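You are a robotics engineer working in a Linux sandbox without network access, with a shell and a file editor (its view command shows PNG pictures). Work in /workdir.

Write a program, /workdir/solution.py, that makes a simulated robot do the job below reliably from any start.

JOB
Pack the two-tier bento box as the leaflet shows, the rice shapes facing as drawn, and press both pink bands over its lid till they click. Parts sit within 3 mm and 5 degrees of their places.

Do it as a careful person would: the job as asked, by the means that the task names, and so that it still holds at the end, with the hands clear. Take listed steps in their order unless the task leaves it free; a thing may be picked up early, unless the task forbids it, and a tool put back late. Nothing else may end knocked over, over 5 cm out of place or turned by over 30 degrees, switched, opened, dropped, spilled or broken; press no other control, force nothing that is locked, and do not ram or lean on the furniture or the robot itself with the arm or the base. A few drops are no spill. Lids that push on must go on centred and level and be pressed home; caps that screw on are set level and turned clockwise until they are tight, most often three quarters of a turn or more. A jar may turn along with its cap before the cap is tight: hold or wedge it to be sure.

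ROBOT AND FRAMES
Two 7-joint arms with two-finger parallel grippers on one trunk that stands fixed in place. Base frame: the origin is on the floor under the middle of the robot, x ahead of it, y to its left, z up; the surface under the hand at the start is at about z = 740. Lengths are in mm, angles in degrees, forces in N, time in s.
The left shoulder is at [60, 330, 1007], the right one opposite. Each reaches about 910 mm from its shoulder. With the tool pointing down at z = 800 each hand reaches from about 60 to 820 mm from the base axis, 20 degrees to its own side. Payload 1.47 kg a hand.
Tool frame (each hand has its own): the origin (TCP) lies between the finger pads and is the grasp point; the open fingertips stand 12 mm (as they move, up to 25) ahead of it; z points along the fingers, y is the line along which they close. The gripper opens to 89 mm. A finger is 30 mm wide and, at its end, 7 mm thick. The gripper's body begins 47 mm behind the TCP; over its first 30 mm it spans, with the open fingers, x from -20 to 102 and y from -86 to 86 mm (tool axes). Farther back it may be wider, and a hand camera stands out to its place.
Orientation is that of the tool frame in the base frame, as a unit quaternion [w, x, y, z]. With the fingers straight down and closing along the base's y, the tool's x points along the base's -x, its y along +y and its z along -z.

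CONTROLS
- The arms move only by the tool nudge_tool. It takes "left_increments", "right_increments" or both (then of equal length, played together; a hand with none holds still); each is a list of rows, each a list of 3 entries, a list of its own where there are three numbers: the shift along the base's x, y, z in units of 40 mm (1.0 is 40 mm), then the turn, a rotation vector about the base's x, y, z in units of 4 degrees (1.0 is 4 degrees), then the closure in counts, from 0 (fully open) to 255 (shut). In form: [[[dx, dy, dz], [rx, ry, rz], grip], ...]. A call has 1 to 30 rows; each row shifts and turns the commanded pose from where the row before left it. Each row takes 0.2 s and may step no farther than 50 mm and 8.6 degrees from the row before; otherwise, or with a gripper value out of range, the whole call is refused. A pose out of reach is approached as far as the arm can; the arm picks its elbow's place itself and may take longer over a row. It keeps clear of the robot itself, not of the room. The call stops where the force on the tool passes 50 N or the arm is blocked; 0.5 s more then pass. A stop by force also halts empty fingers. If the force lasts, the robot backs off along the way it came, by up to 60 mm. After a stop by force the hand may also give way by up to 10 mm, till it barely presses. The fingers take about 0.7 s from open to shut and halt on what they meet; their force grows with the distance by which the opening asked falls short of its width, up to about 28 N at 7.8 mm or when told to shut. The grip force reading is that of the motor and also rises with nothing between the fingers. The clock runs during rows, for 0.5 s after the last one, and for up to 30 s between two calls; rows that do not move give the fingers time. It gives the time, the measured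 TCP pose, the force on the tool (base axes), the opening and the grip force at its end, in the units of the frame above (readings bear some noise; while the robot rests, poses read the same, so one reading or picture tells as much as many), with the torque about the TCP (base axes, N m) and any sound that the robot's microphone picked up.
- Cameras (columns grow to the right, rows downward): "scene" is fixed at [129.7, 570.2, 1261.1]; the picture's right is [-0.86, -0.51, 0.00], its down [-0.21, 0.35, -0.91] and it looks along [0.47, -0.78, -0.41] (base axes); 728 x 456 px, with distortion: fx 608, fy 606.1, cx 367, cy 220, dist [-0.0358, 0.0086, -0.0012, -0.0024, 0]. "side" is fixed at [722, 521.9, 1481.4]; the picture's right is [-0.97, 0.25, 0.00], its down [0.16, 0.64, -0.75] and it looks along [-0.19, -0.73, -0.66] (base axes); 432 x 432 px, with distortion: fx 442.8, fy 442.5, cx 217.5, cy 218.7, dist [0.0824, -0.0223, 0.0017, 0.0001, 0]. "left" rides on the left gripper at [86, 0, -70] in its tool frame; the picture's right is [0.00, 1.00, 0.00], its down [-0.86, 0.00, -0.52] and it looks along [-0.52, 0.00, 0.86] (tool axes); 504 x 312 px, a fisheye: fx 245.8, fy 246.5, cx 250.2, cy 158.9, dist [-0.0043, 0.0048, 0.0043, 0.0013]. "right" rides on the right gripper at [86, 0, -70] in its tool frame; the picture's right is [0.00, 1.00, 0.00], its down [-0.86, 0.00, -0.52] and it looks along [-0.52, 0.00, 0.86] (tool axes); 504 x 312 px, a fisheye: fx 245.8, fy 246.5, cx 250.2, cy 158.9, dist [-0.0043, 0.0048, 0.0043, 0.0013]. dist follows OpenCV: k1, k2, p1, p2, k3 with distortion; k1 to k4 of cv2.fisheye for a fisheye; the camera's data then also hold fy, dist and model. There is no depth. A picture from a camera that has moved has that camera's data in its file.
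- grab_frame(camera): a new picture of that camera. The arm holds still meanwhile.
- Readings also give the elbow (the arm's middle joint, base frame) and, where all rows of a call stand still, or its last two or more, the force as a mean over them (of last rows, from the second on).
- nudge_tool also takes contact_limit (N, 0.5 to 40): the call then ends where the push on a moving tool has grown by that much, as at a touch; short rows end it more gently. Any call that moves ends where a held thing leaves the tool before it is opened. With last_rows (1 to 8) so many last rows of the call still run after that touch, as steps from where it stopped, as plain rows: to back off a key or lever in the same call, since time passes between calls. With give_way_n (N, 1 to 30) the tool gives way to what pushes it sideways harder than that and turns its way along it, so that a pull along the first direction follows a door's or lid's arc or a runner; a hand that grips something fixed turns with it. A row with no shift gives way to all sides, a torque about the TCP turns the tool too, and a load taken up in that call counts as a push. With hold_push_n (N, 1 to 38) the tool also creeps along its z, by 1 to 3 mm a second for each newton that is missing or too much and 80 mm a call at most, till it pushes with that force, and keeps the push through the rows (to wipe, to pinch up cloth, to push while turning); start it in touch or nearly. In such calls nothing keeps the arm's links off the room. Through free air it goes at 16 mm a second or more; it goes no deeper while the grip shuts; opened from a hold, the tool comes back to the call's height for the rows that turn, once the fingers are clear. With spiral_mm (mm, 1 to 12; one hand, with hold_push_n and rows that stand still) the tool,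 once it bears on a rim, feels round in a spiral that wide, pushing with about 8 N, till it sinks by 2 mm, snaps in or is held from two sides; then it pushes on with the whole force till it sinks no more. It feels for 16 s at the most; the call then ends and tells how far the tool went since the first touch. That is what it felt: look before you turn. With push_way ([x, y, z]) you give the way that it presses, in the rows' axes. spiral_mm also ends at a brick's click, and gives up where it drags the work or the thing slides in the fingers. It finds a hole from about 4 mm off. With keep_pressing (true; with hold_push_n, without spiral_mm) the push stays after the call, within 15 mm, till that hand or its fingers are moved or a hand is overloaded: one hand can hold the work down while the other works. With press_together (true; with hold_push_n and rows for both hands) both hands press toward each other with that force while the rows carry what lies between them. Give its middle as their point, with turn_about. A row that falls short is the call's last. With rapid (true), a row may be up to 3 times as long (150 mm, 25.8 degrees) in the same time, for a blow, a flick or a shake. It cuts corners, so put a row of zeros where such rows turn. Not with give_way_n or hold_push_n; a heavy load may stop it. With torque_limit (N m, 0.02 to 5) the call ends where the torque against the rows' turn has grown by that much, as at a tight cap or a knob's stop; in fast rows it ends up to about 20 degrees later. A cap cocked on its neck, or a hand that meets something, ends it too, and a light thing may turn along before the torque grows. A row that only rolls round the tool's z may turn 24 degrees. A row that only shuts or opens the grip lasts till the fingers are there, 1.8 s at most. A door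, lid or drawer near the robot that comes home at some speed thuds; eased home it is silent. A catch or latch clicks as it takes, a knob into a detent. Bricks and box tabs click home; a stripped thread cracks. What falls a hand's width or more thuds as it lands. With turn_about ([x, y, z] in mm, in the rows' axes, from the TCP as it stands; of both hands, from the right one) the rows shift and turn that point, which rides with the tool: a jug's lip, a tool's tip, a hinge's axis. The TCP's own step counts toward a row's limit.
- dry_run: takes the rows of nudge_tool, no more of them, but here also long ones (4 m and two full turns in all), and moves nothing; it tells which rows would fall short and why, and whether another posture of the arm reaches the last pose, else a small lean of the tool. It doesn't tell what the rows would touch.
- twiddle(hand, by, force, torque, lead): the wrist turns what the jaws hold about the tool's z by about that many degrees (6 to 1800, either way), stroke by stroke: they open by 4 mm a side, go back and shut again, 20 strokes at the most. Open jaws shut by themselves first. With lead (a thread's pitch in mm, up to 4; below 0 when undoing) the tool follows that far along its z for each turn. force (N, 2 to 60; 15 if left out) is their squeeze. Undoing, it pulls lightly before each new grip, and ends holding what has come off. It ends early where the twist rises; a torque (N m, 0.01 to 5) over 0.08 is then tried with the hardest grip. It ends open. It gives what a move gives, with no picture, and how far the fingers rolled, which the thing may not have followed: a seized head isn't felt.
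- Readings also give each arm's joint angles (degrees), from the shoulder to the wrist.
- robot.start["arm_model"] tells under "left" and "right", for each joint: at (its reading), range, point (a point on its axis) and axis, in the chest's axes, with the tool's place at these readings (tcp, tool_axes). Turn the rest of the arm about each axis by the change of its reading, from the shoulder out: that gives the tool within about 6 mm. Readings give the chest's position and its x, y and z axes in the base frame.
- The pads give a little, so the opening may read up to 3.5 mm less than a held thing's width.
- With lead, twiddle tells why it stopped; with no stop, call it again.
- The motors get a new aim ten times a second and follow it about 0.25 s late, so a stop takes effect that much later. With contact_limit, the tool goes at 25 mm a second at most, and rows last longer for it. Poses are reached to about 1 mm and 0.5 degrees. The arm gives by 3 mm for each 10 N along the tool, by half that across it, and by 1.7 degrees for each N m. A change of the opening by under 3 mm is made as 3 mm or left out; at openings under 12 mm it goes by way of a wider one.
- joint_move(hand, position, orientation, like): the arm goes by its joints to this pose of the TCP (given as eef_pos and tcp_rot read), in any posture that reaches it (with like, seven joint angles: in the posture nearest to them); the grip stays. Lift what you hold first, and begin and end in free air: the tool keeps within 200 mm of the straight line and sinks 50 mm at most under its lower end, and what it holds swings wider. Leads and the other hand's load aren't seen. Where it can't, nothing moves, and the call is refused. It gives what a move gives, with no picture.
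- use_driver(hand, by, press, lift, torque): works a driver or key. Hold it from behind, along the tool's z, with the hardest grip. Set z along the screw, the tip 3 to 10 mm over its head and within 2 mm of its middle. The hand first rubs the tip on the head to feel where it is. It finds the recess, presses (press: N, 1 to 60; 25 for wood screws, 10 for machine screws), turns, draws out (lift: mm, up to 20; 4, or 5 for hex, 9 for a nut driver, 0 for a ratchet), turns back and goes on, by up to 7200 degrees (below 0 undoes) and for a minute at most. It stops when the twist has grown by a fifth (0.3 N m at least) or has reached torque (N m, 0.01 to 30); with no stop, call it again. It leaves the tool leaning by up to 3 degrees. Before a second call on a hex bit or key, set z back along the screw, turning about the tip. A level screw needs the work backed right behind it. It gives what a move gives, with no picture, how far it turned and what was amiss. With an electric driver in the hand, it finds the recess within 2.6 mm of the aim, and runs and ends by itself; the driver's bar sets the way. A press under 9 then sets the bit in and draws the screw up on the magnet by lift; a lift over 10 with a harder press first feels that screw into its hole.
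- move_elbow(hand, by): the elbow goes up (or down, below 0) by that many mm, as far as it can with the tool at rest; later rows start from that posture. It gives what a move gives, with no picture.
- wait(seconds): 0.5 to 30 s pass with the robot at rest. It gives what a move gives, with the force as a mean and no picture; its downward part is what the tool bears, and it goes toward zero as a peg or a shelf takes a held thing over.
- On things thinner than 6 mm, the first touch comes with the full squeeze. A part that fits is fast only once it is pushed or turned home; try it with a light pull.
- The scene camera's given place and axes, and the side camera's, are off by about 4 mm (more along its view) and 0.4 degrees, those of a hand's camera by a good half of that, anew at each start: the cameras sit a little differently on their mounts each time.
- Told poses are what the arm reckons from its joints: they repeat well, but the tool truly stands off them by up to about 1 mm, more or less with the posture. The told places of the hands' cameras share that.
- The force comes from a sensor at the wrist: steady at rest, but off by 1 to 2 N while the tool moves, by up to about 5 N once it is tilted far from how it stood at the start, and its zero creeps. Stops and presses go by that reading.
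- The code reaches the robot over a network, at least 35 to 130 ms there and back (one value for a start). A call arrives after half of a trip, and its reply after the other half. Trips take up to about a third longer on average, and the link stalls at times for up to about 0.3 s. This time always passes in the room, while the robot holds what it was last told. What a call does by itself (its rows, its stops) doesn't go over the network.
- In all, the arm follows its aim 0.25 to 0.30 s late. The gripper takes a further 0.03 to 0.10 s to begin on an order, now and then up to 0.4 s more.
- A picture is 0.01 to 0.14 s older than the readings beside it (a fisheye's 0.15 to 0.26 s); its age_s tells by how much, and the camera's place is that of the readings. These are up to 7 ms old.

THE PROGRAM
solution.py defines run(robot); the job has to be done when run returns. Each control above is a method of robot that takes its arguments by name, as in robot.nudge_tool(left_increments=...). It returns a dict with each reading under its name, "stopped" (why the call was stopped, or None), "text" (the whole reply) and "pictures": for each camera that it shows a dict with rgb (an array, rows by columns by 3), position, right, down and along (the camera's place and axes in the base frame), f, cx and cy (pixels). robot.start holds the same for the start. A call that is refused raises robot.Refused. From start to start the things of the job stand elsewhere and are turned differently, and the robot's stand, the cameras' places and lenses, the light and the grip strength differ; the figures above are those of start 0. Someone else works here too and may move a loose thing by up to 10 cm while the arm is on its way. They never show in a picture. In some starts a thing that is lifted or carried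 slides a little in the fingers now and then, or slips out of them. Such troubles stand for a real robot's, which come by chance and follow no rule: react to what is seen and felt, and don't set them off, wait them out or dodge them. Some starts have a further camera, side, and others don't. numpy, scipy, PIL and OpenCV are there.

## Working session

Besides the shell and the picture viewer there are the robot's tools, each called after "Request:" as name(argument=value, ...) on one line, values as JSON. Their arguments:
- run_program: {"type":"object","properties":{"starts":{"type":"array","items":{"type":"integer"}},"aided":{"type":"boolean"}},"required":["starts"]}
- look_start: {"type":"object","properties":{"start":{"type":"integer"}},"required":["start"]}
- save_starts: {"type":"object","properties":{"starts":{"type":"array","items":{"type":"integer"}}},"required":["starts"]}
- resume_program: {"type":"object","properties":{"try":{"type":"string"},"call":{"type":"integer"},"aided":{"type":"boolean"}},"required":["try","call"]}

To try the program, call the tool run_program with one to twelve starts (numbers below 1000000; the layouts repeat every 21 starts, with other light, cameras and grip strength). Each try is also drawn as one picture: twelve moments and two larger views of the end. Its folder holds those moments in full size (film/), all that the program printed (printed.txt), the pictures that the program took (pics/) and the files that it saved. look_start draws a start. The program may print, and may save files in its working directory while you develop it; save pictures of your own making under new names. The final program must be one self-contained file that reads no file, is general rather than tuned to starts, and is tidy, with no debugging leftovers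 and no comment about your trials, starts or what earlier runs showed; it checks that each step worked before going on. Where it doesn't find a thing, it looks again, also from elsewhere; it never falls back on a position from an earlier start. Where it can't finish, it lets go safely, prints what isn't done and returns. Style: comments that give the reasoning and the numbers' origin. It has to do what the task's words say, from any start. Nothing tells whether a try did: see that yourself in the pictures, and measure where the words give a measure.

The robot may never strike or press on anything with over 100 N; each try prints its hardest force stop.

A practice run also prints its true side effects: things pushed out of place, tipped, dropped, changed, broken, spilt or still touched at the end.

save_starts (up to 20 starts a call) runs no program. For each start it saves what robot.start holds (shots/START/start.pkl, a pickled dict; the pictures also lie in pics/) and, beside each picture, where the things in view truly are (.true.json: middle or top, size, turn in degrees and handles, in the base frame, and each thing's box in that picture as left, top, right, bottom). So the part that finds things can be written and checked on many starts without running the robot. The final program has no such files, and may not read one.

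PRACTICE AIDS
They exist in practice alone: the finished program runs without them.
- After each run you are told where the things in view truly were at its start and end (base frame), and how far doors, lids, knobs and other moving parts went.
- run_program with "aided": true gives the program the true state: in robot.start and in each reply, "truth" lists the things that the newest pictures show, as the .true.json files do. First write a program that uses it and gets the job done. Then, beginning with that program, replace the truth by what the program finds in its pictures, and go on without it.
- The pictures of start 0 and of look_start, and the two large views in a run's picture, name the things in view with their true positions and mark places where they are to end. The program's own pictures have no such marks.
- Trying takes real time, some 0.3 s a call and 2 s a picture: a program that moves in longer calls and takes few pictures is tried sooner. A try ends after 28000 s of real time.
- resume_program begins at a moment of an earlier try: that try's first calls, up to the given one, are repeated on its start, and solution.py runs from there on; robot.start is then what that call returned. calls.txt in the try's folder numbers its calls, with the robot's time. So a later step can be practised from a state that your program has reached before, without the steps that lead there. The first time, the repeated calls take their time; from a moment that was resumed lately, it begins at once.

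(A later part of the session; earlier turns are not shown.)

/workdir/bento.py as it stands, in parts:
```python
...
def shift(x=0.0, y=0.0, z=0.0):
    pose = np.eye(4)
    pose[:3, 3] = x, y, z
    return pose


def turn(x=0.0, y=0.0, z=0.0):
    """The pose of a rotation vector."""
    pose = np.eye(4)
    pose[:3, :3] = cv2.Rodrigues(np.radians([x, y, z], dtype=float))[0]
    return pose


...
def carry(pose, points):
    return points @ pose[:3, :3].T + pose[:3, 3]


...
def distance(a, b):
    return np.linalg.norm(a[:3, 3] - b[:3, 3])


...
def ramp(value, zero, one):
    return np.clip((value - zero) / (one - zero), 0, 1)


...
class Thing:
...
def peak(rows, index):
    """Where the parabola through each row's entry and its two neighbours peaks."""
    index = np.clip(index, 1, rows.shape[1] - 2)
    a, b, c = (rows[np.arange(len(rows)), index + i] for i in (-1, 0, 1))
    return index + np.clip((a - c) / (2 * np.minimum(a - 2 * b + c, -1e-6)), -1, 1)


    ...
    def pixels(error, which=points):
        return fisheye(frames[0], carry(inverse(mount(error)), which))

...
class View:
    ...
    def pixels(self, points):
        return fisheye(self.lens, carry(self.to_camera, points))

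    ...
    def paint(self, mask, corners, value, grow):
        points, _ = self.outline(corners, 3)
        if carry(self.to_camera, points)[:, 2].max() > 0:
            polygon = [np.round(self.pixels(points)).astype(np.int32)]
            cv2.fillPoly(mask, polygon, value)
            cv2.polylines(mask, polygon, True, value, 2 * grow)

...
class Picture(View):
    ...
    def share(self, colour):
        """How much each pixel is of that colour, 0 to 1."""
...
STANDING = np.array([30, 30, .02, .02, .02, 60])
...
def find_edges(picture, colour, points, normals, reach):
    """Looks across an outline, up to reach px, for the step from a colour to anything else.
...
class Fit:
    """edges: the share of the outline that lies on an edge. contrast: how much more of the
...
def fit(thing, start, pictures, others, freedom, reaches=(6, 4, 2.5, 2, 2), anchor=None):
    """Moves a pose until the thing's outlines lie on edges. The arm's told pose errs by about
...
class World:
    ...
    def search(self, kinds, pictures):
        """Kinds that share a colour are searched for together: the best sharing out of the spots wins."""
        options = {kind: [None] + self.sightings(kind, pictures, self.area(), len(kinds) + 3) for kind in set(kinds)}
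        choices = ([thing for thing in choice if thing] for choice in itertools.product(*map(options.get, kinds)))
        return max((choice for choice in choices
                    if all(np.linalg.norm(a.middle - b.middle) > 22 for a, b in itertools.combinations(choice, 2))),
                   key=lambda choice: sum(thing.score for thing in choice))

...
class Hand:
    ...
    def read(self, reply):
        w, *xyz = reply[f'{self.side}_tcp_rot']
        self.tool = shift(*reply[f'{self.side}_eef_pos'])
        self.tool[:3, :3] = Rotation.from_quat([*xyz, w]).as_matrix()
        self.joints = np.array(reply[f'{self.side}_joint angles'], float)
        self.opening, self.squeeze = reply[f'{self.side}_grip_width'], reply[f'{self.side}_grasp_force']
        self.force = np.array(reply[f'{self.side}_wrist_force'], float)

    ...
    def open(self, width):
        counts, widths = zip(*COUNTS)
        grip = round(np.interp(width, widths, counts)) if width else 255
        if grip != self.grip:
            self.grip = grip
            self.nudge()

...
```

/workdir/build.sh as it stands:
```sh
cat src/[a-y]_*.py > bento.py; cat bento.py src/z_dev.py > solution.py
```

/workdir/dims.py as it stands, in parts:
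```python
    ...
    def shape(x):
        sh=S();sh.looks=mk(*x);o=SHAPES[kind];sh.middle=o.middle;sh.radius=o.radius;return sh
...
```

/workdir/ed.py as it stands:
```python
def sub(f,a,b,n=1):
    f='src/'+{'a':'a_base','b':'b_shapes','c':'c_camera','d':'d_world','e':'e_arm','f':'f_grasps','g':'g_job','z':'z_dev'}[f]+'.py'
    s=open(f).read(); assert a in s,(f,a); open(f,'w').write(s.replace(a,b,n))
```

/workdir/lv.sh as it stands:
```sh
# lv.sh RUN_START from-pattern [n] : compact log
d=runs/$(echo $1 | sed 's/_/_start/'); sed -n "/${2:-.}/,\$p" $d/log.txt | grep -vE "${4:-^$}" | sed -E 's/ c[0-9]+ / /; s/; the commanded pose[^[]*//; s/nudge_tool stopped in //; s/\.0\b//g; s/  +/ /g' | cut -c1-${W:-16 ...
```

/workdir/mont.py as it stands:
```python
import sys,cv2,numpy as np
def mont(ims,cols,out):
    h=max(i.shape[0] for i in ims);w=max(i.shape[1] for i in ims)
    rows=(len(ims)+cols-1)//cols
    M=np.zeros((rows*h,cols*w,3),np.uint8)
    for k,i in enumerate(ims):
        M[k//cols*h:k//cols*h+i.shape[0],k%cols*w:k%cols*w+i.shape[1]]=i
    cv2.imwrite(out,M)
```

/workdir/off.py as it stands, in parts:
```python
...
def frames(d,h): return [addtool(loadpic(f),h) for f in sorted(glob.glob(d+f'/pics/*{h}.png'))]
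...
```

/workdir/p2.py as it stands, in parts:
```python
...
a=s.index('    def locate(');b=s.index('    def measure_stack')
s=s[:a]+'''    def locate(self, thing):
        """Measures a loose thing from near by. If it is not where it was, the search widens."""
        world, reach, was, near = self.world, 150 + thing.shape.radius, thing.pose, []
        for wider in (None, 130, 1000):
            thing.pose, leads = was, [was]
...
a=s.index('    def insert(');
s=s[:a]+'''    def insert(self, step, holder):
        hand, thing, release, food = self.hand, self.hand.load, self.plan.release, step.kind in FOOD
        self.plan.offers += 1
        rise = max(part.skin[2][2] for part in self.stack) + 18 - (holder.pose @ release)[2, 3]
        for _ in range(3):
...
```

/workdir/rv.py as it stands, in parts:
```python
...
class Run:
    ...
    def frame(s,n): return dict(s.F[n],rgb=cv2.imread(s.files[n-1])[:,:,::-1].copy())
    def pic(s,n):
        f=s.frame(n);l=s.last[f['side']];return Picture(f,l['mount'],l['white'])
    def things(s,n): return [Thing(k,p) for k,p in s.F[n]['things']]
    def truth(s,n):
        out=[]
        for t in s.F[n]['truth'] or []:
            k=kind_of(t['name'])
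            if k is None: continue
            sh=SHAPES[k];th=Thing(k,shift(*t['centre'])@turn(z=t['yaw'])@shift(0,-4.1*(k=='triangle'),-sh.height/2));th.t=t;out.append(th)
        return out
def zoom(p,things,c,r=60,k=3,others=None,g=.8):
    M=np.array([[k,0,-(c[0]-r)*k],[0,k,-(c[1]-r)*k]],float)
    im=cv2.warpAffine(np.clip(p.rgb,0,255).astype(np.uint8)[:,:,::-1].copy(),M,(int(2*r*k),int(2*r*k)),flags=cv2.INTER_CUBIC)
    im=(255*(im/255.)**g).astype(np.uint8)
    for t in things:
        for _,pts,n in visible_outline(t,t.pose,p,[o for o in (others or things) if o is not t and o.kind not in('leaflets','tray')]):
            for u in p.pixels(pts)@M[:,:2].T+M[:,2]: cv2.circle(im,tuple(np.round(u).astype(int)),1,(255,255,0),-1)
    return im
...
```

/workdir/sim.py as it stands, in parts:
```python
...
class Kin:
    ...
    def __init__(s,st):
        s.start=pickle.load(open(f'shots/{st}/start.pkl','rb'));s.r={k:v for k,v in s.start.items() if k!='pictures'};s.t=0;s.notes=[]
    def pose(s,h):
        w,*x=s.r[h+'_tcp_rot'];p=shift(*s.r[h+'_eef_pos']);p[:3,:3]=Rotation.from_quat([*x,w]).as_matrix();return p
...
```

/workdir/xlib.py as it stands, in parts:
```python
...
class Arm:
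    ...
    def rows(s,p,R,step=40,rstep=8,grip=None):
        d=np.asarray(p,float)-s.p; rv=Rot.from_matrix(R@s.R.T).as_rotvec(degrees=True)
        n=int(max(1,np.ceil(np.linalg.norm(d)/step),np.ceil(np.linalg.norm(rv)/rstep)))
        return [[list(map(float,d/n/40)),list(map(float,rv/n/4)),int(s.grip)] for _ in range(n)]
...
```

```bash
cd /workdir && python sm.py 038 700; cat runs/038_start31/printed.txt | tail -5; W=170 sh lv.sh 038_22 "survey" 60 "xxxx" | tail -42
```

```text
## 9 592s worst 401.5 cup BAD ['box 0.0 y0 t180', 'tier 325.9 y81 t0', 'lid 204.0 y11 t0', 'divider 309.9 y14 t0', 'divider 274.6 y14 t0', 'divider 240.4 y14 t0', 'divider 350.2 y77 t90', 'heart 155.1 y111 t0', 'heart 293.3 y102 t0', 'trian 263.9 y35 t0', 'cup 179.0 y0 t0', 'roll 254.9 y0 t0', 'cup 401.5 y0 t0', 'roll 278.0 y0 t0', 'tomato 325.3 y0 t0', 'meatball 342.5 y0 t0'] own:
   98:right arm stopped on its way; 100:box has slipped out; 143:right arm stopped on its way; 145:box has slipped out; 192:right arm stopped on its way; 234:left arm stopped on its way; 236:divider has slipped out; 403:left arm stopped on its way; 405:divider has slipped out; 490:jaws missed dividerx5
## 16 1219s worst 2.1 meatball BAD [] own: fish0.6 pot1.3 band0.7 band1.4
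   423:left hand did not get there; 425:tier has slipped out; 509:FEEL tier True; 563:left hand did not get there; 565:divider has slipped out; 640:FEEL divider True
## 19 1333s worst 1.8 onigiri BAD [] own: fish1.6 pot2. band2.1 band1.
   664:DRAG cupx2
## 22 276s worst 639.5 roll BAD ['tier 419.3 y15 t0', 'lid 487.8 y2 t0', 'divider 289.4 y26 t0', 'divider 256.6 y26 t0', 'divider 237.5 y24 t90', 'heart 457.2 y111 t0', 'heart 340.9 y165 t0', 'trian 239.8 y31 t0', 'cup 453.2 y0 t0', 'roll 639.5 y0 t23', 'cup 367.3 y0 t0', 'roll 447.2 y0 t0', 'tomato 446.6 y0 t0', 'meatball 484.2 y0 t0'] own:
   175:right hand did not get there; 176:divider has slipped out; 207:no hand can take dividerx8
148s p20 release 320.3,-9.7,743.7 y89.9 t0.2 [ 0. -0.2 0.8] 25.9
155s p21 stack 320.5,-38.6,740 y-90.3 t0 m0.65 e0.79 w0.76 | true [320, -38, 763] y90 t0 err [ 0.5 -0.6 -0.5] dy-0.3
155s p21 RESULT divider [0.7 0.2] 0,0.7,0 y0.2 t0 m0.73 e0.89 w0.49 true [ 0.3 -0.1] y-180 t0 z744
155s p21 == divider (28.3, 0, 4)
162s p23 locate divider 529.2,74,748 y64.2 t0 m0.63 | true [529, 74, 764] y-116 t0 err [ 0.2 -0. 0.5] dy0.2
162s p23 take right 529.2,74,794.6 y154.2 t0 [17 4 0 12]
170s p24 hover 529.3,74.4,747.9 y64.3 t0 m0.12 e0.28 w0.26 | true [529, 74, 764] y-116 t0 err [0.3 0.4 0.4] dy0.3
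172s p24 grip 4 25.9 [0. 0.2 0.5]
175s p24 .. row 2 (right hand): the held thing left the tool[([529.1, 74.8, 849.2], [0.1, 0.1, 0.2])]
175s p24 SETBACK the right hand did not get there (stopped in row 2 (right ha m0.12 e0.28 w0.26
176s p24 load 0 23 | true [529, 74, 764] y-116 t0 err [ 0.6 0.5 55.6] dy0.2
176s p24 SETBACK the divider has slipped out m0.12 e0.28 w0.26
180s p24 == divider (28.3, 0, 4)
207s p29 locate divider 543.2,104.3,756.2 y-114.1 t86.9 m0.49 | true [536, 89, 759] y66 t90 err [ 0.2 0.4 -1.9] dy-0.1
207s p29 ASIDE divider
207s p29 ROOM divider
207s p29 SETBACK no hand can take the divider m0.38 e0.56 w0.53
210s p29 == divider (28.3, 0, 4)
217s p31 locate divider 528.9,73.9,758.4 y62.9 t92.9 m0.45 | true [536, 89, 759] y66 t90 err [ 0. -0.2 -1.5] dy-3.1
217s p31 ASIDE divider
217s p31 ROOM divider
217s p31 SETBACK no hand can take the divider m0.44 e0.53 w0.42
220s p31 == divider (28.3, 0, 4)
227s p33 locate divider 530,73.6,758.4 y63.1 t92.9 m0.21 | true [536, 89, 759] y66 t90 err [ 1.2 -0.6 -1.5] dy-2.9
227s p33 ASIDE divider
227s p33 ROOM divider
227s p33 SETBACK no hand can take the divider m0.46 e0.58 w0.42
230s p33 == divider (28.3, 0, 4)
237s p35 locate divider 544.1,104,756.9 y-115.4 t89.5 m0.41 | true [536, 89, 759] y66 t90 err [ 1. 0.1 -1.9] dy-1.4
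237s p35 ASIDE divider
237s p35 ROOM divider
237s p35 SETBACK no hand can take the divider m0.35 e0.46 w0.39
240s p35 == divider (28.3, 0, 4)
247s p37 locate divider 544.1,103.6,756.9 y-115.4 t89.5 m0.33 | true [536, 89, 759] y66 t90 err [ 0.9 -0.2 -1.9] dy-1.4
247s p37 ASIDE divider
247s p37 ROOM divider
247s p37 SETBACK no hand can take the divider m0.39 e0.56 w0.48
250s p37 == divider (28.3, 0, 4)
257s p39 locate divider 544.3,103.7,756.9 y-115.5 t89.5 m0.33 | true [536, 89, 759] y66 t90 err [ 1.1 -0.1 -1.9] dy-1.5
257s p39 ASIDE divider
257s p39 ROOM divider
257s p39 SETBACK no hand can take the divider m0.38 e0.55 w0.49Traceback (most recent call last):
  File "/workdir/sm.py", line 27, in <module>
    print(f"## {d.split('start')[1]} {L[-2].split()[0]} worst {worst[0]} {worst[1]} BAD {bad} own:",*[f"{k[:4]}{v.split()[0][1:] if v!='None' else v}" for k,v in last.values() if k in('pot','fish cake','band')]);print('  ','; '.join(out)[:int(sys.argv[2]) if sys.argv[2:] else 600])
                                      ~~~~~~~~~~~~~^^^
IndexError: list index out of range
```

```bash
cd /workdir && sed -i 's/{L\[-2\].split()\[0\]}/{[l for l in L if l[:1].isdigit()][-1].split()[0]}/' sm.py && python sm.py 038 600 | tail -8 | cut -c1-620 | sed 's/BAD.*own/ own/'; tail -22 runs/038_start31/log.txt | cut -c1-160; OMP_NUM_THREADS=1 python rv.py 038_22 1 2 28 29
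```

```text
## 31 2147s worst 544.1 roll  own:
   246:right arm stopped on its way; 581:cup has slipped out; 720:cup is not to be seen; 787:something is in way at cup; 797:DRAG cup; 861:something is in way at cup; 872:DRAG cupx5; 1111:no hand can take cup; 1120:DRAG cupx5; 1359:no hand can take cup; 1368:DRAG cupx5; 1606:no hand can take cup; 1615:DRAG cupx5; 1854:no hand can take cup; 1863:DRAG cupx5; 2102:no hand can take cup; 2110:DRAG cup; 2147:WATCHDOG _main
## 32 1633s worst 1.7 cup  own: fish0.8 pot0.9 band1.3 band1.4
   253:right hand did not get there; 605:DRAG meatball; 629:meatball is not in its place; 791:meatball is not to be seenx2
## 34 1578s worst 662.2 tomato  own:
   644:meatball is not in its place; 751:meatball is not to be seenx3; 1064:DRAG meatball; 1103:left arm stopped on its way; 1119:DRAG meatball; 1158:left arm stopped on its way; 1177:DRAG meatball; 1217:left hand did not get there; 1338:meatball is not to be seenx3
## 35 1808s worst 583.7 roll  own:
   254:right hand did not get therex2; 826:tomato is not to be seenx10
    self.fetch(step, holder)
  File "solution.py", line 1845, in fetch
    self.drag(thing, holder.pose @ shift(57 * round(x / 57), .5 * own * step.place[1]))
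  File "solution.py", line 2065, in w
    r=o(*a,**k)
  File "solution.py", line 1960, in drag
    hand.move(shift(*way[:2]) @ hand.aim, 1, contact_limit=5)
  File "solution.py", line 1086, in move
    stopped = self.nudge(way / rows, spin / rows, min(30, rows - done), **options)['stopped']
  File "solution.py", line 1070, in nudge
    return self.call('nudge_tool', **{f'{self.side}_increments': [row] * rows}, **options)
  File "solution.py", line 1056, in call
    reply = getattr(self.robot, control)(**arguments)
  File "solution.py", line 2056, in g
    r=getattr(s.r,n)(**k);_S['calls']+=1;_S['t']=r.get('time_s',_S['t'])
    nap()
```

View /workdir/v/a.png

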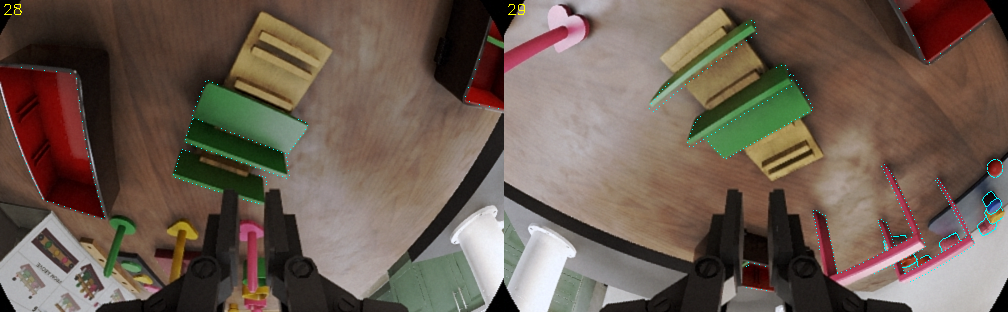

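```bash
cd /workdir && W=190 sh lv.sh 038_9 "survey" 75 "== |grip" | head -62
```

```text
54s p12 survey wall -498 leaf [ 870. -317.] tray:0.43 box:0.71 tier:0.64 lid:0.28 band:0.61 band:0.56 divider:0.48 divider:0.36 divider:0.34 divider:0.50 roll:0.83 roll:0.80 pot:0.29 heart:0
86s p14 locate box 670.1,-125.2,740 y89.8 t0 m0.65 | true [670, -125, 763] y-90 t0 err [ 0.1 -0.2 -0.5] dy-0.2
86s p14 ASIDE box
86s p14 take right 624.1,-125.1,794.6 y89.8 t0 [22 4 0 14]
92s p15 hover 670,-126.2,740.1 y90 t0 m0.68 e0.79 w0.71 | true [670, -125, 763] y-90 t0 err [-0. -1.2 -0.4] dy0
98s p15 .. joint_move stopped (right hand): the held thing left the tool[([543.6, -107.6, 988.6], [0.5, -0.7, -0.1])]
98s p15 SETBACK the right arm stopped on its way (stopped (right hand): the m0.68 e0.79 w0.71
100s p15 load 0 22.9 
100s p15 SETBACK the box has slipped out m0.68 e0.79 w0.71
128s p20 locate box 512.5,60.5,750 y80.4 t0 m0.59 | true [611, -94, 791] y-91 t99 err [-98.5 154.5 -18.5] dy-8.6
128s p20 ASIDE box
128s p20 take right 557.9,52.9,804.6 y80.4 t0 [22 4 0 14]
135s p21 hover 512.7,59.7,749.3 y80.6 t0 m0.53 e0.51 w0.47 | true [611, -94, 791] y-91 t99 err [-98.3 153.7 -19.2] dy-8.4
143s p21 .. joint_move stopped (right hand): the held thing left the tool[([345.8, 21.6, 823.9], [0.2, -0.2, 0.3])]
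143s p21 SETBACK the right arm stopped on its way (stopped (right hand): the m0.53 e0.51 w0.47
145s p21 load 0 22.6 
145s p21 SETBACK the box has slipped out m0.53 e0.51 w0.47
169s p26 locate box 298,46.9,740 y85.7 t0 m0.27 | true [611, -94, 791] y-91 t99 err [-313. 140.9 -28.5] dy-3.3
169s p26 ASIDE box
169s p26 take right 343.9,43.4,794.6 y-94.3 t0 [22 4 0 14]
175s p27 hover 298,48.3,740.7 y85.2 t0 m0.28 e0.49 w0.43 | true [611, -94, 791] y-91 t99 err [-313. 142.3 -27.8] dy-3.8
181s p27 load 3.9 25.9 
183s p27 .. row 8 (right hand): touch [([346.3, 22, 801.5], [0.4, -0.7, 1.1])]
183s p27 release 300.1,21.8,747.5 y89.9 t0.5 [ 0.4 -0.7 1.1] 26.2
190s p28 stack 298.6,24,740 y-90.7 t0 m0.28 e0.49 w0.44 | true [611, -94, 791] y-91 t99 err [-312.4 118. -28.5] dy0.3
192s p28 .. joint_move stopped (right hand): the force on the tool passed its limit at 62 N (the readings are from after the stop)[([671.9, -21.7, 840.3], [0.2, 0.1, -0.2])]
192s p28 SETBACK the right arm stopped on its way (stopped (right hand): the m0.28 e0.49 w0.44
206s p30 locate divider 736.5,47.9,748 y85 t0 m0.60 | true [736, 48, 764] y-95 t0 err [ 0.5 -0.1 0.5] dy0
206s p30 take left 730.2,48.4,793.8 y175 t15 [17 4 0 12]
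225s p31 hover 736.5,48,747.9 y85 t0 m0.58 e0.80 w0.28 | true [736, 48, 764] y-95 t0 err [ 0.5 -0. 0.4] dy0
234s p31 .. joint_move stopped (left hand): the held thing left the tool[([433.9, 23.3, 864.2], [0.4, -1.1, 0.3])]
234s p31 SETBACK the left arm stopped on its way (stopped (left hand): the he m0.58 e0.80 w0.28
236s p31 load 0 22.8 | true [736, 48, 764] y-95 t0 err [-301.3 -27.4 70.5] dy53
236s p31 SETBACK the divider has slipped out m0.58 e0.80 w0.28
266s p36 locate divider 476.6,37.1,742 y157.4 t90 m0.65 | true [461, 43, 742] y161 t90 err [ 0.4 0.4 -0. ] dy-3.6
266s p36 ASIDE divider
266s p36 ROOM divider
353s p55 locate tier 301.6,21.8,744 y89.5 t0 m0.63 | true [301, 22, 766] y90 t0 err [ 0.6 -0.2 3.5] dy-0.5
353s p55 ASIDE tier
353s p55 take right 347.6,21.4,804.6 y89.5 t0 [22 4 0 14]
362s p56 hover 301.8,20.4,743.1 y89.5 t0 m0.61 e0.58 w0.55 | true [301, 22, 766] y90 t0 err [ 0.8 -1.6 2.6] dy-0.5
370s p56 load 3.9 25.9 
372s p56 .. row 8 (right hand): touch [([300.4, 49, 804], [-0.2, -0.5, 0.3])]
372s p56 release 300.3,3.2,743 y179.8 t0.3 [-0.2 -0.5 0.3] 25.9
382s p58 locate divider 476.4,37.6,742 y157.2 t90 m0.70 | true [461, 43, 742] y161 t90 err [ 0.2 1. -0. ] dy-3.8
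382s p58 ASIDE divider
382s p58 take left 473.8,73.8,768.5 y67.2 t45 [45 33 0 42]
397s p59 hover 475.5,36.2,741.6 y157.2 t90 m0.74 e0.85 w0.80 | true [461, 43, 742] y161 t90 err [-0.7 -0.4 -0.4] dy-3.8
403s p59 .. joint_move stopped (left hand): the held thing left the tool[([471.9, 70.9, 889.7], [1.4, -0.2, 6.7])]
403s p59 SETBACK the left arm stopped on its way (stopped (left hand): the he m0.74 e0.85 w0.80
405s p59 load 0 19.9 
405s p59 SETBACK the divider has slipped out m0.74 e0.85 w0.80
429s p64 locate divider 449,69.9,742 y-19.9 t90 m0.70 | true [464, 64, 742] y162 t90 err [ 0.5 0.3 -0. ] dy-1.9
429s p64 ASIDE divider
429s p64 take left 475.6,94.7,768.5 y70.1 t45 [45 33 0 42]
439s p65 hover 448.4,69.1,741.5 y-20 t90 m0.77 e0.89 w0.79 | true [464, 64, 742] y162 t90 err [-0.1 -0.5 -0.5] dy-2
452s p65 load 32.8 28 
454s p65 release 299.5,-258.5,782.6 y-90.1 t90.1 [ 0.8 -0.6 0.1] 27.1
478s p67 locate divider 299.5,-261.3,742 y-179.7 t90 m0.14 | true [284, -307, 742] y-4 t90 err [-1. 45.6 -0. ] dy4.3
478s p67 ASIDE divider
478s p67 take right 282.9,-229,768.5 y90.3 t45 [45 33 0 42]
487s p68 hover 300.1,-261.6,741.9 y179.9 t90 m0.14 e0.25 w0.00 | true [284, -307, 742] y-4 t90 err [-0.4 45.4 -0.1] dy3.9
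```

```bash
cd /workdir && W=165 sh lv.sh 038_34 "== meatball" 22 "== |stack"; echo; W=165 sh lv.sh 038_32 "== meatball" 26 "== |stack|hover|grip"; echo;  W=165 sh lv.sh 038_35 "== tomato" 12 "== |stack"
```

```text
569s p70 locate meatball 801.7,-227,740 y-0 t0 m0.45 | true [801, -227, 753] y-173 t104 err [ 0.7 -0. -0.2]
569s p70 ASIDE meatball
569s p70 take right 798.2,-240.1,770.9 y75 t33 [38. 26.4 23.9 34. ]
586s p71 hover 801.1,-227.1,740.1 y0 t0 m0.18 e0.30 w0.26 | true [801, -227, 753] y-173 t104 err [ 0.1 -0.1 -0.2]
588s p71 grip 25.5 3.4 [ 0.8 -0.2 0.5]
595s p71 load 25.5 3.7 
597s p71 release 399.5,-237.5,740.7 y105 t0.4 [ 0.2 -0.5 -0.3] 3.8
607s p73 locate meatball 401,-238,740 y105 t0 m0.46 | true [400, -238, 753] y-69 t104 err [ 1. -0. -0.3]
607s p73 take right 401,-238,781.5 y90 t0 [38. 24.4 21.6 24.8]
614s p74 hover 400.8,-238.6,739.8 y105 t0 m0.45 e0.44 w0.37 | true [400, -238, 753] y-69 t104 err [ 0.8 -0.6 -0.5]
616s p74 grip 24.4 4 [ 0.6 -0.3 0.5]
624s p75 load 24.4 4.7 | true [326, 20, 861] y21 t104 err [ 0.7 0.4 -0.1]
629s p75 release 363.1,21,794.2 y-164.7 t0.1 [ 0.4 -0.2 0.5] 4.2
644s p78 RESULT meatball None -0,-0,0 y-0 t0 mo0.04 true [-1.8 39. ] y-70 t102 z826
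644s p78 SETBACK the meatball is not in its place m0.27 e0.45 w0.44
751s p102 SETBACK the meatball is not to be seen m0.03 e0.06 w0.05
886s p128 SETBACK the meatball is not to be seen m0.02 e0.08 w0.04
997s p154 SETBACK the meatball is not to be seen m0.01 e0.03 w0.03
1064s p166 locate meatball 378,39.1,739.2 y0 t0.4 m0.01 | true [320, -300, 971] y110 t103 err [ 58.1 339. -219. ]
1064s p166 ASIDE meatball
1064s p166 ROOM meatball
1064s p166 DRAG meatball

561s p70 locate meatball 552.6,-260.6,740 y-0 t0 m0.47 | true [553, -261, 752] y-85 t0 err [-0.4 0.4 0.7]
561s p70 take right 552.6,-260.6,781.5 y105 t0 [38. 24.4 21.6 24.8]
580s p72 load 23.2 3.7 | true [307, 10, 860] y-10 t0 err [-0.3 0.1 0.6]
586s p72 release 341,10.3,794.1 y75.5 t0 [-0.1 0.2 0.3] 4.6
605s p75 RESULT meatball [7.6 0. ] 5.5,-5.2,0 y0 t0 mo0.11 true [308.7 -23.7] y169 t0 z959
605s p75 DRAG meatball
629s p78 RESULT meatball None 0,-0,0 y-0 t0 mo0.06 true [308.7 -23.1] y168 t0 z959
629s p78 SETBACK the meatball is not in its place m0.39 e0.58 w0.58
791s p106 SETBACK the meatball is not to be seen m0.01 e0.08 w0.04
921s p128 .. joint_move thud [([802.2, -257.7, 913.5], [0.2, 0.1, -0.2])]
939s p132 SETBACK the meatball is not to be seen m0.03 e0.07 w0.02
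965s p137 locate meatball 697.3,-135.9,740 y0 t0 m0.54 | true [697, -136, 752] y85 t175 err [0.3 0.1 0.7]
965s p137 take right 697.3,-135.9,781.5 y60 t0 [38. 24.4 21.6 24.8]
982s p139 load 23.5 3.9 | true [308, 10, 861] y-154 t175 err [-0.8 -0.5 0.1]
988s p139 release 341,10.3,794 y120.6 t0.3 [ 0. 0.2 -0.3] 3.8
994s p140 RESULT meatball [0.6 0. ] 0.5,-0.2,0 y-0 t0 mo0.39 true [-0. 0.3] y-61 t176 z792
1008s p142 locate tomato 590.9,-537.4,740 y-0 t0 m0.70 | true [591, -537, 752] y-105 t176 err [-0.1 -0.4 0.4]
1008s p142 ASIDE tomato
1008s p142 take right 590.9,-521.8,770.3 y-90 t24 [38. 25.8 23.3 34. ]
1032s p143 load 24.9 5.8 
1034s p143 release 379.8,-247.6,740.8 y-90 t0.2 [-0.3 -0.3 0.1] 5.9
1044s p145 locate tomato 380.6,-245.6,740 y-90 t0 m0.56 | true [381, -246, 752] y166 t172 err [-0.4 0.4 0.4]
1044s p145 take right 380.6,-245.6,781.5 y-60 t0 [38. 23.8 21. 24.2]
1053s p146 weak 21 22.1 0.8
1066s p147 load 22.4 3.2 | true [335, 10, 860] y-135 t172 err [-0.8 0.6 0.4]
1072s p147 release 298.6,10.6,793.8 y-29.3 t0.2 [-0.3 0. 1.3] 3.1

704s p85 locate tomato 836.2,-541.5,740 y0 t0 m0.55 | true [836, -543, 752] y-150 t63 err [0.2 1.5 0.5]
704s p85 ASIDE tomato
704s p85 take right 830.2,-535.4,774.2 y-45 t33 [38. 25.8 23.3 34. ]
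714s p86 hover 835.8,-541.3,739.9 y0 t0 m0.41 e0.59 w0.54 | true [836, -543, 752] y-150 t63 err [-0.2 1.7 0.3]
716s p86 grip 26 5.2 [-0.2 -0.1 0.2]
728s p86 load 26 5.5 
731s p86 release 380,-236.7,740.8 y134.8 t0.1 [-0.8 -0.5 -0.1] 5.3
826s p106 SETBACK the tomato is not to be seen m0.00 e0.08 w0.06
949s p132 SETBACK the tomato is not to be seen m0.02 e0.04 w0.02
1055s p156 SETBACK the tomato is not to be seen m0.00 e0.09 w0.04
1150s p176 SETBACK the tomato is not to be seen m0.00 e0.09 w0.04
1254s p200 SETBACK the tomato is not to be seen m0.00 e0.08 w0.04
```

```bash
cd /workdir && cat > t12.py <<'EOF'
import glob,re,pickle,sys
O={}
for d in sorted(glob.glob('runs/03[78]_*')):
    F={f['n']:f for f in pickle.load(open(d+'/frames.pkl','rb'))};L=open(d+'/log.txt').read().split('\n')
    for l in L:
        if m:=re.search(r'take \w+ .*\[(.*)\]',l): j=m[1].split()
        if m:=re.search(r'p(\d+) +load ([\d.]+) ([\d.]+)',l): o=float(m[2])
        if (m:=re.search(r'p(\d+) +release',l)) and int(m[1])+1 in F and 0<float(j[3])-float(j[1])<3:
            O.setdefault((j[2],j[3]),[]).append(f"{o}>{F[int(m[1])+1]['opening']}")
for k,v in sorted(O.items()): print(k,*sorted(v))
EOF
python t12.py; cat > /tmp/a.py <<'EOF'
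from rv import *
R=Run('038_35');ims=[]
for n in (84,87,88,89,90,91):
    p=R.pic(n);t=[t for t in R.truth(n) if t.kind=='tomato']
    if not t: continue
    c=p.pixels(t[0].middle);ims.append(zoom(p,[],c,40,2.5));u,v=c.astype(int)
    print(n,R.F[n]['side'],R.last[R.F[n]['side']]['white'].round(2).tolist(),np.percentile(p.hue[v-6:v+6,u-6:u+6],(10,50,90)),np.percentile(p.vivid[v-6:v+6,u-6:u+6],(10,50,90)),np.percentile(p.bright[v-6:v+6,u-6:u+6],(10,50,90)),[q[:3,3] for k,q in R.F[n]['things'] if k=='tomato'])
mont(ims,6,'v/a.png')
EOF
PYTHONPATH=. OMP_NUM_THREADS=1 python /tmp/a.py
```

```text
('21.', '24.2') 21.6>24.4 22.1>24.8 22.4>88.8
('21.', '25.3') 22.0>26.0 22.4>24.8 22.4>24.8 22.4>24.9 22.4>25.3 22.4>26.0 22.5>24.8 22.8>25.2
('21.6', '24.8') 22.3>25.3 22.8>24.8 23.2>0.0 23.2>23.2 23.5>24.4 24.4>23.9
('21.6', '25.3') 22.7>25.6 22.8>25.5 22.8>25.6 23.2>25.6 23.2>26.0 23.4>25.5 23.5>26.0 23.7>26.0 23.7>26.0 24.3>26.4
('27.5', '32.') 29.5>31.6 29.6>88.8 29.6>88.9 29.7>31.5 30.0>31.5 30.0>31.5 30.0>31.6 30.0>31.6 30.0>31.7 30.1>31.7
('31.', '36.') 30.8>35.7 30.8>88.8 30.9>35.7 31.2>35.5 31.2>35.9 31.2>36.0 31.2>36.0 31.2>36.0 31.2>36.0 31.4>36.3
('33.', '37.5') 32.7>37.5 32.8>37.2 32.8>37.5 32.8>37.5 32.8>37.6 32.9>37.6 33.1>37.2 33.2>37.1 33.2>37.6 33.2>37.7 33.3>36.7 33.3>36.8 33.3>37.2 33.3>37.2 33.3>37.2 33.3>37.3 33.6>37.1 33.6>37.2 33.6>37.2 33.6>37.2 33.6>37.8 33.7>37.3Traceback (most recent call last):
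  File "/tmp/a.py", line 1, in <module>
    from rv import *
  File "/workdir/rv.py", line 2, in <module>
    import sys,glob,pickle,cv2,numpy as np
ModuleNotFoundError: No module named 'cv2'
```

View /workdir/v/a.png

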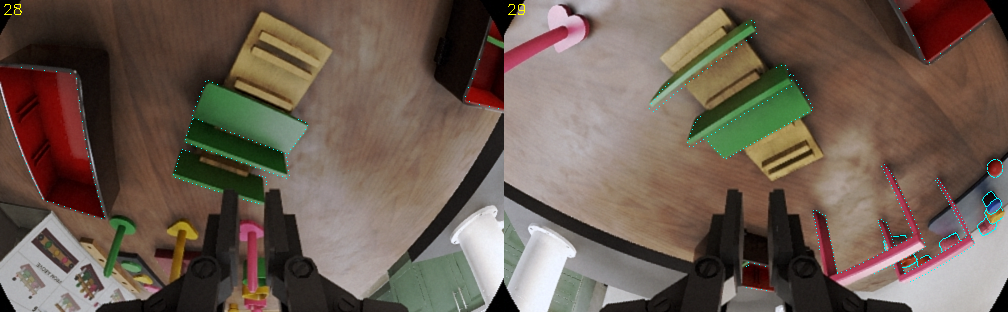

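```bash
cd /workdir && cp /tmp/a.py a1.py && OMP_NUM_THREADS=1 python a1.py
```

```text
84 right [0.95, 1.0, 1.06] [-10.9  -9.   -6.9] [1.1 1.2 1.2] [129.  145.9 156.6] [array([ 837.5, -540.5,  740. ])]
87 right [0.95, 1.0, 1.06] [-32.6 -29.3 -19.7] [0.6 1.3 1.4] [234.2 239.8 242.1] [array([ 380. , -236.7,  740. ])]
88 right [0.95, 1.0, 1.06] [-29.4 -17.   -5.8] [0.5 1.  1.3] [210.9 230.1 236.7] [array([ 380. , -236.7,  740. ])]Traceback (most recent call last):
  File "/workdir/a1.py", line 7, in <module>
    print(n,R.F[n]['side'],R.last[R.F[n]['side']]['white'].round(2).tolist(),np.percentile(p.hue[v-6:v+6,u-6:u+6],(10,50,90)),np.percentile(p.vivid[v-6:v+6,u-6:u+6],(10,50,90)),np.percentile(p.bright[v-6:v+6,u-6:u+6],(10,50,90)),[q[:3,3] for k,q in R.F[n]['things'] if k=='tomato'])
                                                                             ~~~~~~~~~~~~~^^^^^^^^^^^^^^^^^^^^^^^^^^^^^^^^^^^
    return _quantile_unchecked(
        a, q, axis, out, overwrite_input, method, keepdims, weights)
    return _ureduce(a,
                    func=_quantile_ureduce_func,
    ...<5 lines>...
                    overwrite_input=overwrite_input,
                    method=method)
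    r = func(a, **kwargs)
    result = _quantile(arr,
                       quantiles=q,
    ...<2 lines>...
                       out=out,
                       weights=wgt)
    slices_having_nans = np.isnan(arr[-1, ...])
                                  ~~~^^^^^^^^^
IndexError: index -1 is out of bounds for axis 0 with size 0
```

View /workdir/v/a.png

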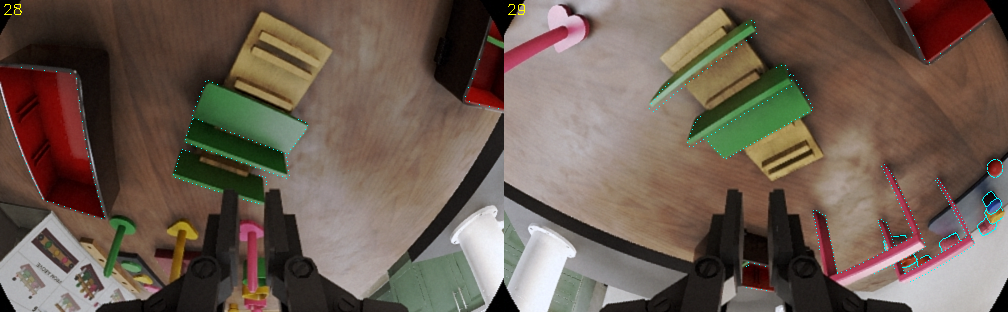

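```bash
cd /workdir && rm -f v/a.png; OMP_NUM_THREADS=1 python rv.py 038_35 .7 3 87 88 90
```

```text
(no output)
```

View /workdir/v/a.png

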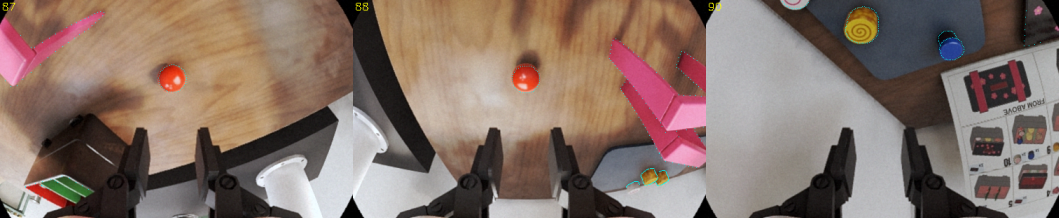

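```bash
cd /workdir && cat > t13.py <<'EOF'
# collects colours of parts in near pictures (locate views)
from rv import *
import re
D=[];M={}
for d in sorted(glob.glob('runs/03[678]_*')):
    R=Run(d[5:].replace('start',''))
    for l in open(d+'/log.txt'):
        if m:=re.search(r'p(\d+) +locate ([a-z ]+) ([-\d.]+),([-\d.]+),([-\d.]+) y(\S+) t(\S+) m(\S+)',l):
            n,k=int(m[1]),m[2]
            if float(m[7])>5 or float(m[8])<.12: continue
            M.setdefault(k,[]).append(float(m[8]))
            t=Thing(k,shift(*map(float,m.group(3,4,5)))@turn(z=float(m[6])))
            if k in('box','tier','lid'): continue
            for q in(n-1,n):
                p=R.pic(q);mask=np.zeros(p.clear.shape,np.uint8);p.paint(mask,carry(t.pose,t.shape.looks[0][1]),1,1)
                mask=(cv2.erode(mask,np.ones((7,7)))>0)&(p.clear>0)
                if mask.sum()>30: D.append((k,d[5:],q,np.median(p.hue[mask]),np.median(p.vivid[mask]),np.median(p.bright[mask]),p.share(t.shape.looks[0][0])[mask].mean()))
pickle.dump(D,open('cols.pkl','wb'))
for k in M:
    A=np.array([d[3:] for d in D if d[0]==k])
    print(k[:6],len(M[k]),'merit',np.percentile(M[k],(0,5,50)).round(2).tolist(),*([n+str(np.percentile(A[:,i],q).round(2 if i%2 else 0).tolist()) for i,(n,q) in enumerate((('hue',(0,5,50,95,100)),('viv',(0,50,100)),('br',(0,50,100)),('share',(0,5,50))))] if len(A) else []))
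EOF
OMP_NUM_THREADS=1 python t13.py
```

```text
box 24 merit [0.27, 0.47, 0.68]
divide 77 merit [0.4, 0.46, 0.64] hue[-143.0, -134.0, -122.0, -109.0, -103.0] viv[0.38, 0.87, 1.31] br[29.0, 73.0, 170.0] share[0.67, 0.8, 0.95]
heart 43 merit [0.25, 0.37, 0.56] hue[-9.0, 9.0, 15.0, 19.0, 32.0] viv[0.1, 0.36, 1.65] br[104.0, 192.0, 240.0] share[0.02, 0.74, 0.99]
triang 23 merit [0.18, 0.22, 0.44] hue[-72.0, -71.0, -65.0, -47.0, -31.0] viv[0.01, 0.03, 0.12] br[131.0, 185.0, 213.0] share[0.63, 0.74, 0.89]
tier 22 merit [0.58, 0.59, 0.68]
band 27 merit [0.57, 0.59, 0.68] hue[19.0, 22.0, 25.0, 29.0, 31.0] viv[0.22, 0.71, 0.95] br[165.0, 201.0, 246.0] share[0.86, 0.91, 1.0]
cup 44 merit [0.17, 0.26, 0.5] hue[-53.0, -34.0, -29.0, -20.0, -17.0] viv[0.52, 0.98, 1.22] br[62.0, 118.0, 195.0] share[0.17, 0.6, 0.95]
meatba 30 merit [0.2, 0.22, 0.4] hue[-42.0, -33.0, -30.0, -25.0, -24.0] viv[0.39, 0.51, 0.75] br[61.0, 87.0, 160.0] share[0.32, 0.63, 0.76]
tomato 24 merit [0.23, 0.32, 0.55] hue[-35.0, -15.0, -11.0, -7.0, -5.0] viv[0.37, 1.23, 1.36] br[85.0, 173.0, 203.0] share[0.0, 0.58, 0.89]
roll 36 merit [0.27, 0.36, 0.63] hue[-83.0, -82.0, -80.0, -75.0, -69.0] viv[0.38, 1.14, 1.37] br[149.0, 188.0, 229.0] share[0.24, 0.35, 0.98]
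fish c 16 merit [0.28, 0.32, 0.58] hue[-50.0, -49.0, 19.0, 33.0, 35.0] viv[0.02, 0.04, 0.07] br[161.0, 199.0, 233.0] share[0.72, 0.73, 0.78]
pot 18 merit [0.16, 0.19, 0.46] hue[102.0, 114.0, 122.0, 131.0, 136.0] viv[0.14, 0.74, 0.87] br[128.0, 181.0, 222.0] share[0.1, 0.12, 0.99]
lid 15 merit [0.18, 0.24, 0.52]
```

```bash
cd /workdir && cat > a1.py <<'EOF'
from rv import *
R=Run('038_35');ims=[]
for n in (84,87,88):
    p=R.pic(n);t=[t for t in R.truth(n) if t.kind=='tomato']
    c=p.pixels(t[0].middle);ims.append(zoom(p,[],c,30,2.5,g=1));u,v=c.astype(int)
    print(n,R.frame(n)['rgb'][v-16:v+17:8,u].tolist(),R.frame(n)['rgb'][v,u+40].tolist())
D=pickle.load(open('cols.pkl','rb'));Rs={}
for d in sorted(D,key=lambda d:d[6])[:11]:
    R=Rs.setdefault(d[1],Run(d[1].replace('start','')));p=R.pic(d[2]);t=min((t for t in R.things(d[2]+2) if t.kind==d[0]),key=lambda t:np.linalg.norm(p.pixels(t.middle)-(250,115)))
    ims.append(zoom(p,[],p.pixels(t.middle),50,1.5,g=1));print(d[0],d[1],d[2],np.round(d[3:],2).tolist())
mont(ims,7,'v/a.png')
EOF
rm v/a.png; OMP_NUM_THREADS=1 python a1.py | sed 's/\(\.[0-9][0-9]\)[0-9]*/\1/g'
```

```text
84 [[108, 33, 26], [129, 32, 26], [157, 40, 30], [169, 50, 37], [167, 40, 30]] [57, 41, 33]
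87 [[197, 32, 10], [243, 59, 24], [252, 72, 31], [249, 88, 48], [254, 92, 53]] [194, 154, 113]
88 [[171, 33, 16], [211, 56, 37], [237, 92, 66], [255, 158, 129], [243, 119, 82]] [188, 150, 118]
tomato 036_start0 88 [-34.59, 0.37, 84.81, 0.0]
heart 037_start22 46 [-9.15, 1.64, 104.12, 0.01]
pot 037_start25 103 [102.16, 0.14, 222.32, 0.10]
pot 037_start25 102 [121.94, 0.33, 213.19, 0.10]
pot 037_start27 131 [121.5, 0.31, 187.77, 0.11]
pot 036_start2 122 [115.94, 0.25, 207.41, 0.12]
pot 037_start28 109 [116.08, 0.28, 191.88, 0.12]
pot 038_start32 177 [112.30, 0.23, 181.36, 0.15]
pot 038_start32 176 [120.51, 0.28, 206.96, 0.15]
pot 036_start2 121 [115.19, 0.31, 187.57, 0.15]
pot 038_start19 127 [122.20, 0.36, 192.16, 0.17]
```

View /workdir/v/a.png

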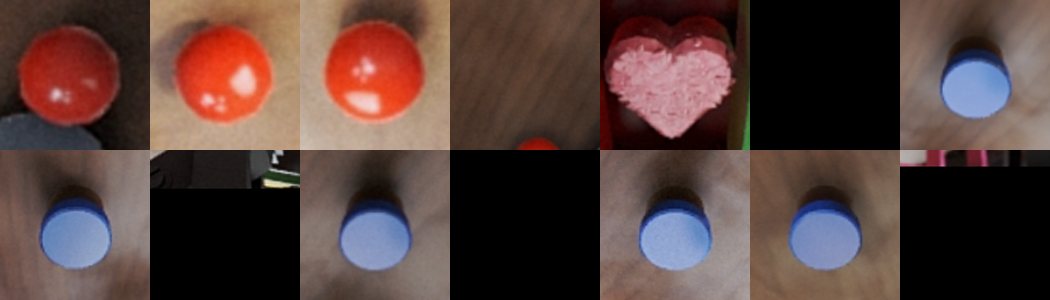

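```bash
cd /workdir && cat > p11.py <<'EOF'
from ed import sub
sub('c','''    Returns the offsets in px, px per mm, how well each step fits, and the colour's step at the
    outline itself, both 0 to 1."""''','''    Returns the offsets in px, px per mm, and from 0 to 1: how sharp each step is, how well its
    colours fit, and the colour's step at the outline itself."""''')
sub('c','''    quality = crest[rows, best] * ramp(rise[rows, best], 1, 9) * contrast[rows, best]
    return steps[0] + .5 * peak(rise, best), scale, quality, (inside - outside)[:, len(steps) // 2]
''','''    return (steps[0] + .5 * peak(rise, best), scale, crest[rows, best] * ramp(rise[rows, best], 1, 9),
            contrast[rows, best], (inside - outside)[:, len(steps) // 2])
''')
sub('c','''                offset, scale, quality, contrast = find_edges(''','''                offset, scale, sharp, apt, contrast = find_edges(''')
sub('c','np.c_[offset, quality, contrast, scale, slope','np.c_[offset, sharp, apt, contrast, scale, slope')
sub('c','(offset, quality, contrast, scale), slope, step = rows.T[:4], rows[:, 4:],','(offset, sharp, apt, contrast, scale), slope, step = rows.T[:5], rows[:, 5:],')
sub('c','weight = quality / (1','weight = sharp * apt / (1')
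sub('c','on_edge = quality * np.exp','on_edge = sharp * np.exp')
sub('c','weakest = (on_edge @ facing','weakest = (apt * on_edge @ facing')
sub('c','return Fit(pose, on_edge.mean(), contrast.sum() / (len(rows) + 10), weakest)','return Fit(pose, (apt * on_edge).mean(), weakest, *np.sum([contrast, on_edge], 1) / (len(rows) + 10))')
sub('c','''    def __init__(self, pose, edges=0.0, contrast=0.0, weakest=0.0):
        self.pose, self.edges, self.weakest = pose, edges, weakest
''','''    def __init__(self, pose, edges=0.0, weakest=0.0, contrast=0.0, outlined=0.0):
        self.pose, self.edges, self.weakest, self.outlined = pose, edges, weakest, outlined
''')
EOF
python p11.py; sed -i 's/Fit(\([a-z.]*\),1,1,99)/Fit(\1,1,99,1)/' sim.py; sh build.sh; cat > t14.py <<'EOF'
from rv import *
import re
M={};rng=np.random.default_rng(0)
for d in sorted(glob.glob('runs/03[78]_*')):
    R=Run(d[5:].replace('start',''))
    L=list(open(d+'/log.txt'))+['p88 locate tomato 380,-236,740 y0 t0 m1']*('038_start35' in d)
    for l in L:
        if m:=re.search(r'p(\d+) +locate ([a-z ]+) ([-\d.]+),([-\d.]+),([-\d.]+) y(\S+) t(\S+) m(\S+)',l):
            n,k=int(m[1]),m[2]
            if float(m[7])>5 or float(m[8])<.12: continue
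            t=Thing(k,shift(*map(float,m.group(3,4,5)))@turn(z=float(m[6])));P=[R.pic(n-1),R.pic(n)]
            O=[o for o in R.things(n) if distance(o.pose,t.pose)>12 or o.kind!=k]
            r=fit(t,t.pose,P,O,STANDING);f=[]
            for a in rng.uniform(0,7,5):
                q=fit(t,shift(*(t.shape.radius*2+rng.uniform(0,40))*np.array([np.cos(a),np.sin(a)]))@t.pose@turn(z=a*99),P,O,STANDING,(9,6,3,2,2))
                if distance(q.pose,t.pose)>10: f.append(q.outlined)
            M.setdefault(k,[]).append((r.merit,r.outlined,max(f)))
for k,v in M.items():
    v=np.array(v);print(k[:6],'true',np.percentile(v[:,1],(0,10,50)).round(2).tolist(),'false',np.percentile(v[:,2],(50,90,100)).round(2).tolist(),'low',v[np.argsort(v[:,0])[:3],:2].round(2).tolist())
EOF
OMP_NUM_THREADS=1 python t14.py
```

```text
box true [0.51, 0.66, 0.74] false [0.09, 0.15, 0.27] low [[0.28, 0.51], [0.53, 0.64], [0.55, 0.67]]
divide true [0.56, 0.64, 0.71] false [0.13, 0.25, 0.71] low [[0.41, 0.56], [0.46, 0.69], [0.46, 0.64]]
heart true [0.59, 0.66, 0.71] false [0.13, 0.21, 0.28] low [[0.25, 0.67], [0.31, 0.73], [0.37, 0.73]]
triang true [0.61, 0.62, 0.69] false [0.1, 0.17, 0.19] low [[0.18, 0.68], [0.22, 0.7], [0.23, 0.62]]
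tier true [0.62, 0.65, 0.74] false [0.08, 0.19, 0.24] low [[0.58, 0.66], [0.59, 0.63], [0.59, 0.66]]
cup true [0.3, 0.5, 0.65] false [0.12, 0.21, 0.53] low [[0.18, 0.3], [0.27, 0.37], [0.29, 0.49]]
meatba true [0.42, 0.44, 0.55] false [0.11, 0.16, 0.18] low [[0.2, 0.7], [0.21, 0.46], [0.29, 0.43]]
tomato true [0.54, 0.67, 0.72] false [0.12, 0.2, 0.23] low [[0.07, 0.72], [0.31, 0.69], [0.38, 0.67]]
roll true [0.73, 0.76, 0.79] false [0.11, 0.15, 0.23] low [[0.27, 0.82], [0.28, 0.76], [0.37, 0.78]]
fish c true [0.77, 0.79, 0.84] false [0.11, 0.13, 0.23] low [[0.28, 0.77], [0.33, 0.79], [0.43, 0.8]]
pot true [0.56, 0.59, 0.65] false [0.12, 0.15, 0.17] low [[0.16, 0.62], [0.23, 0.65], [0.28, 0.65]]
lid true [0.52, 0.53, 0.61] false [0.16, 0.26, 0.28] low [[0.18, 0.61], [0.26, 0.72], [0.35, 0.53]]
band true [0.68, 0.69, 0.72] false [0.15, 0.25, 0.38] low [[0.57, 0.69], [0.59, 0.68], [0.6, 0.74]]
```

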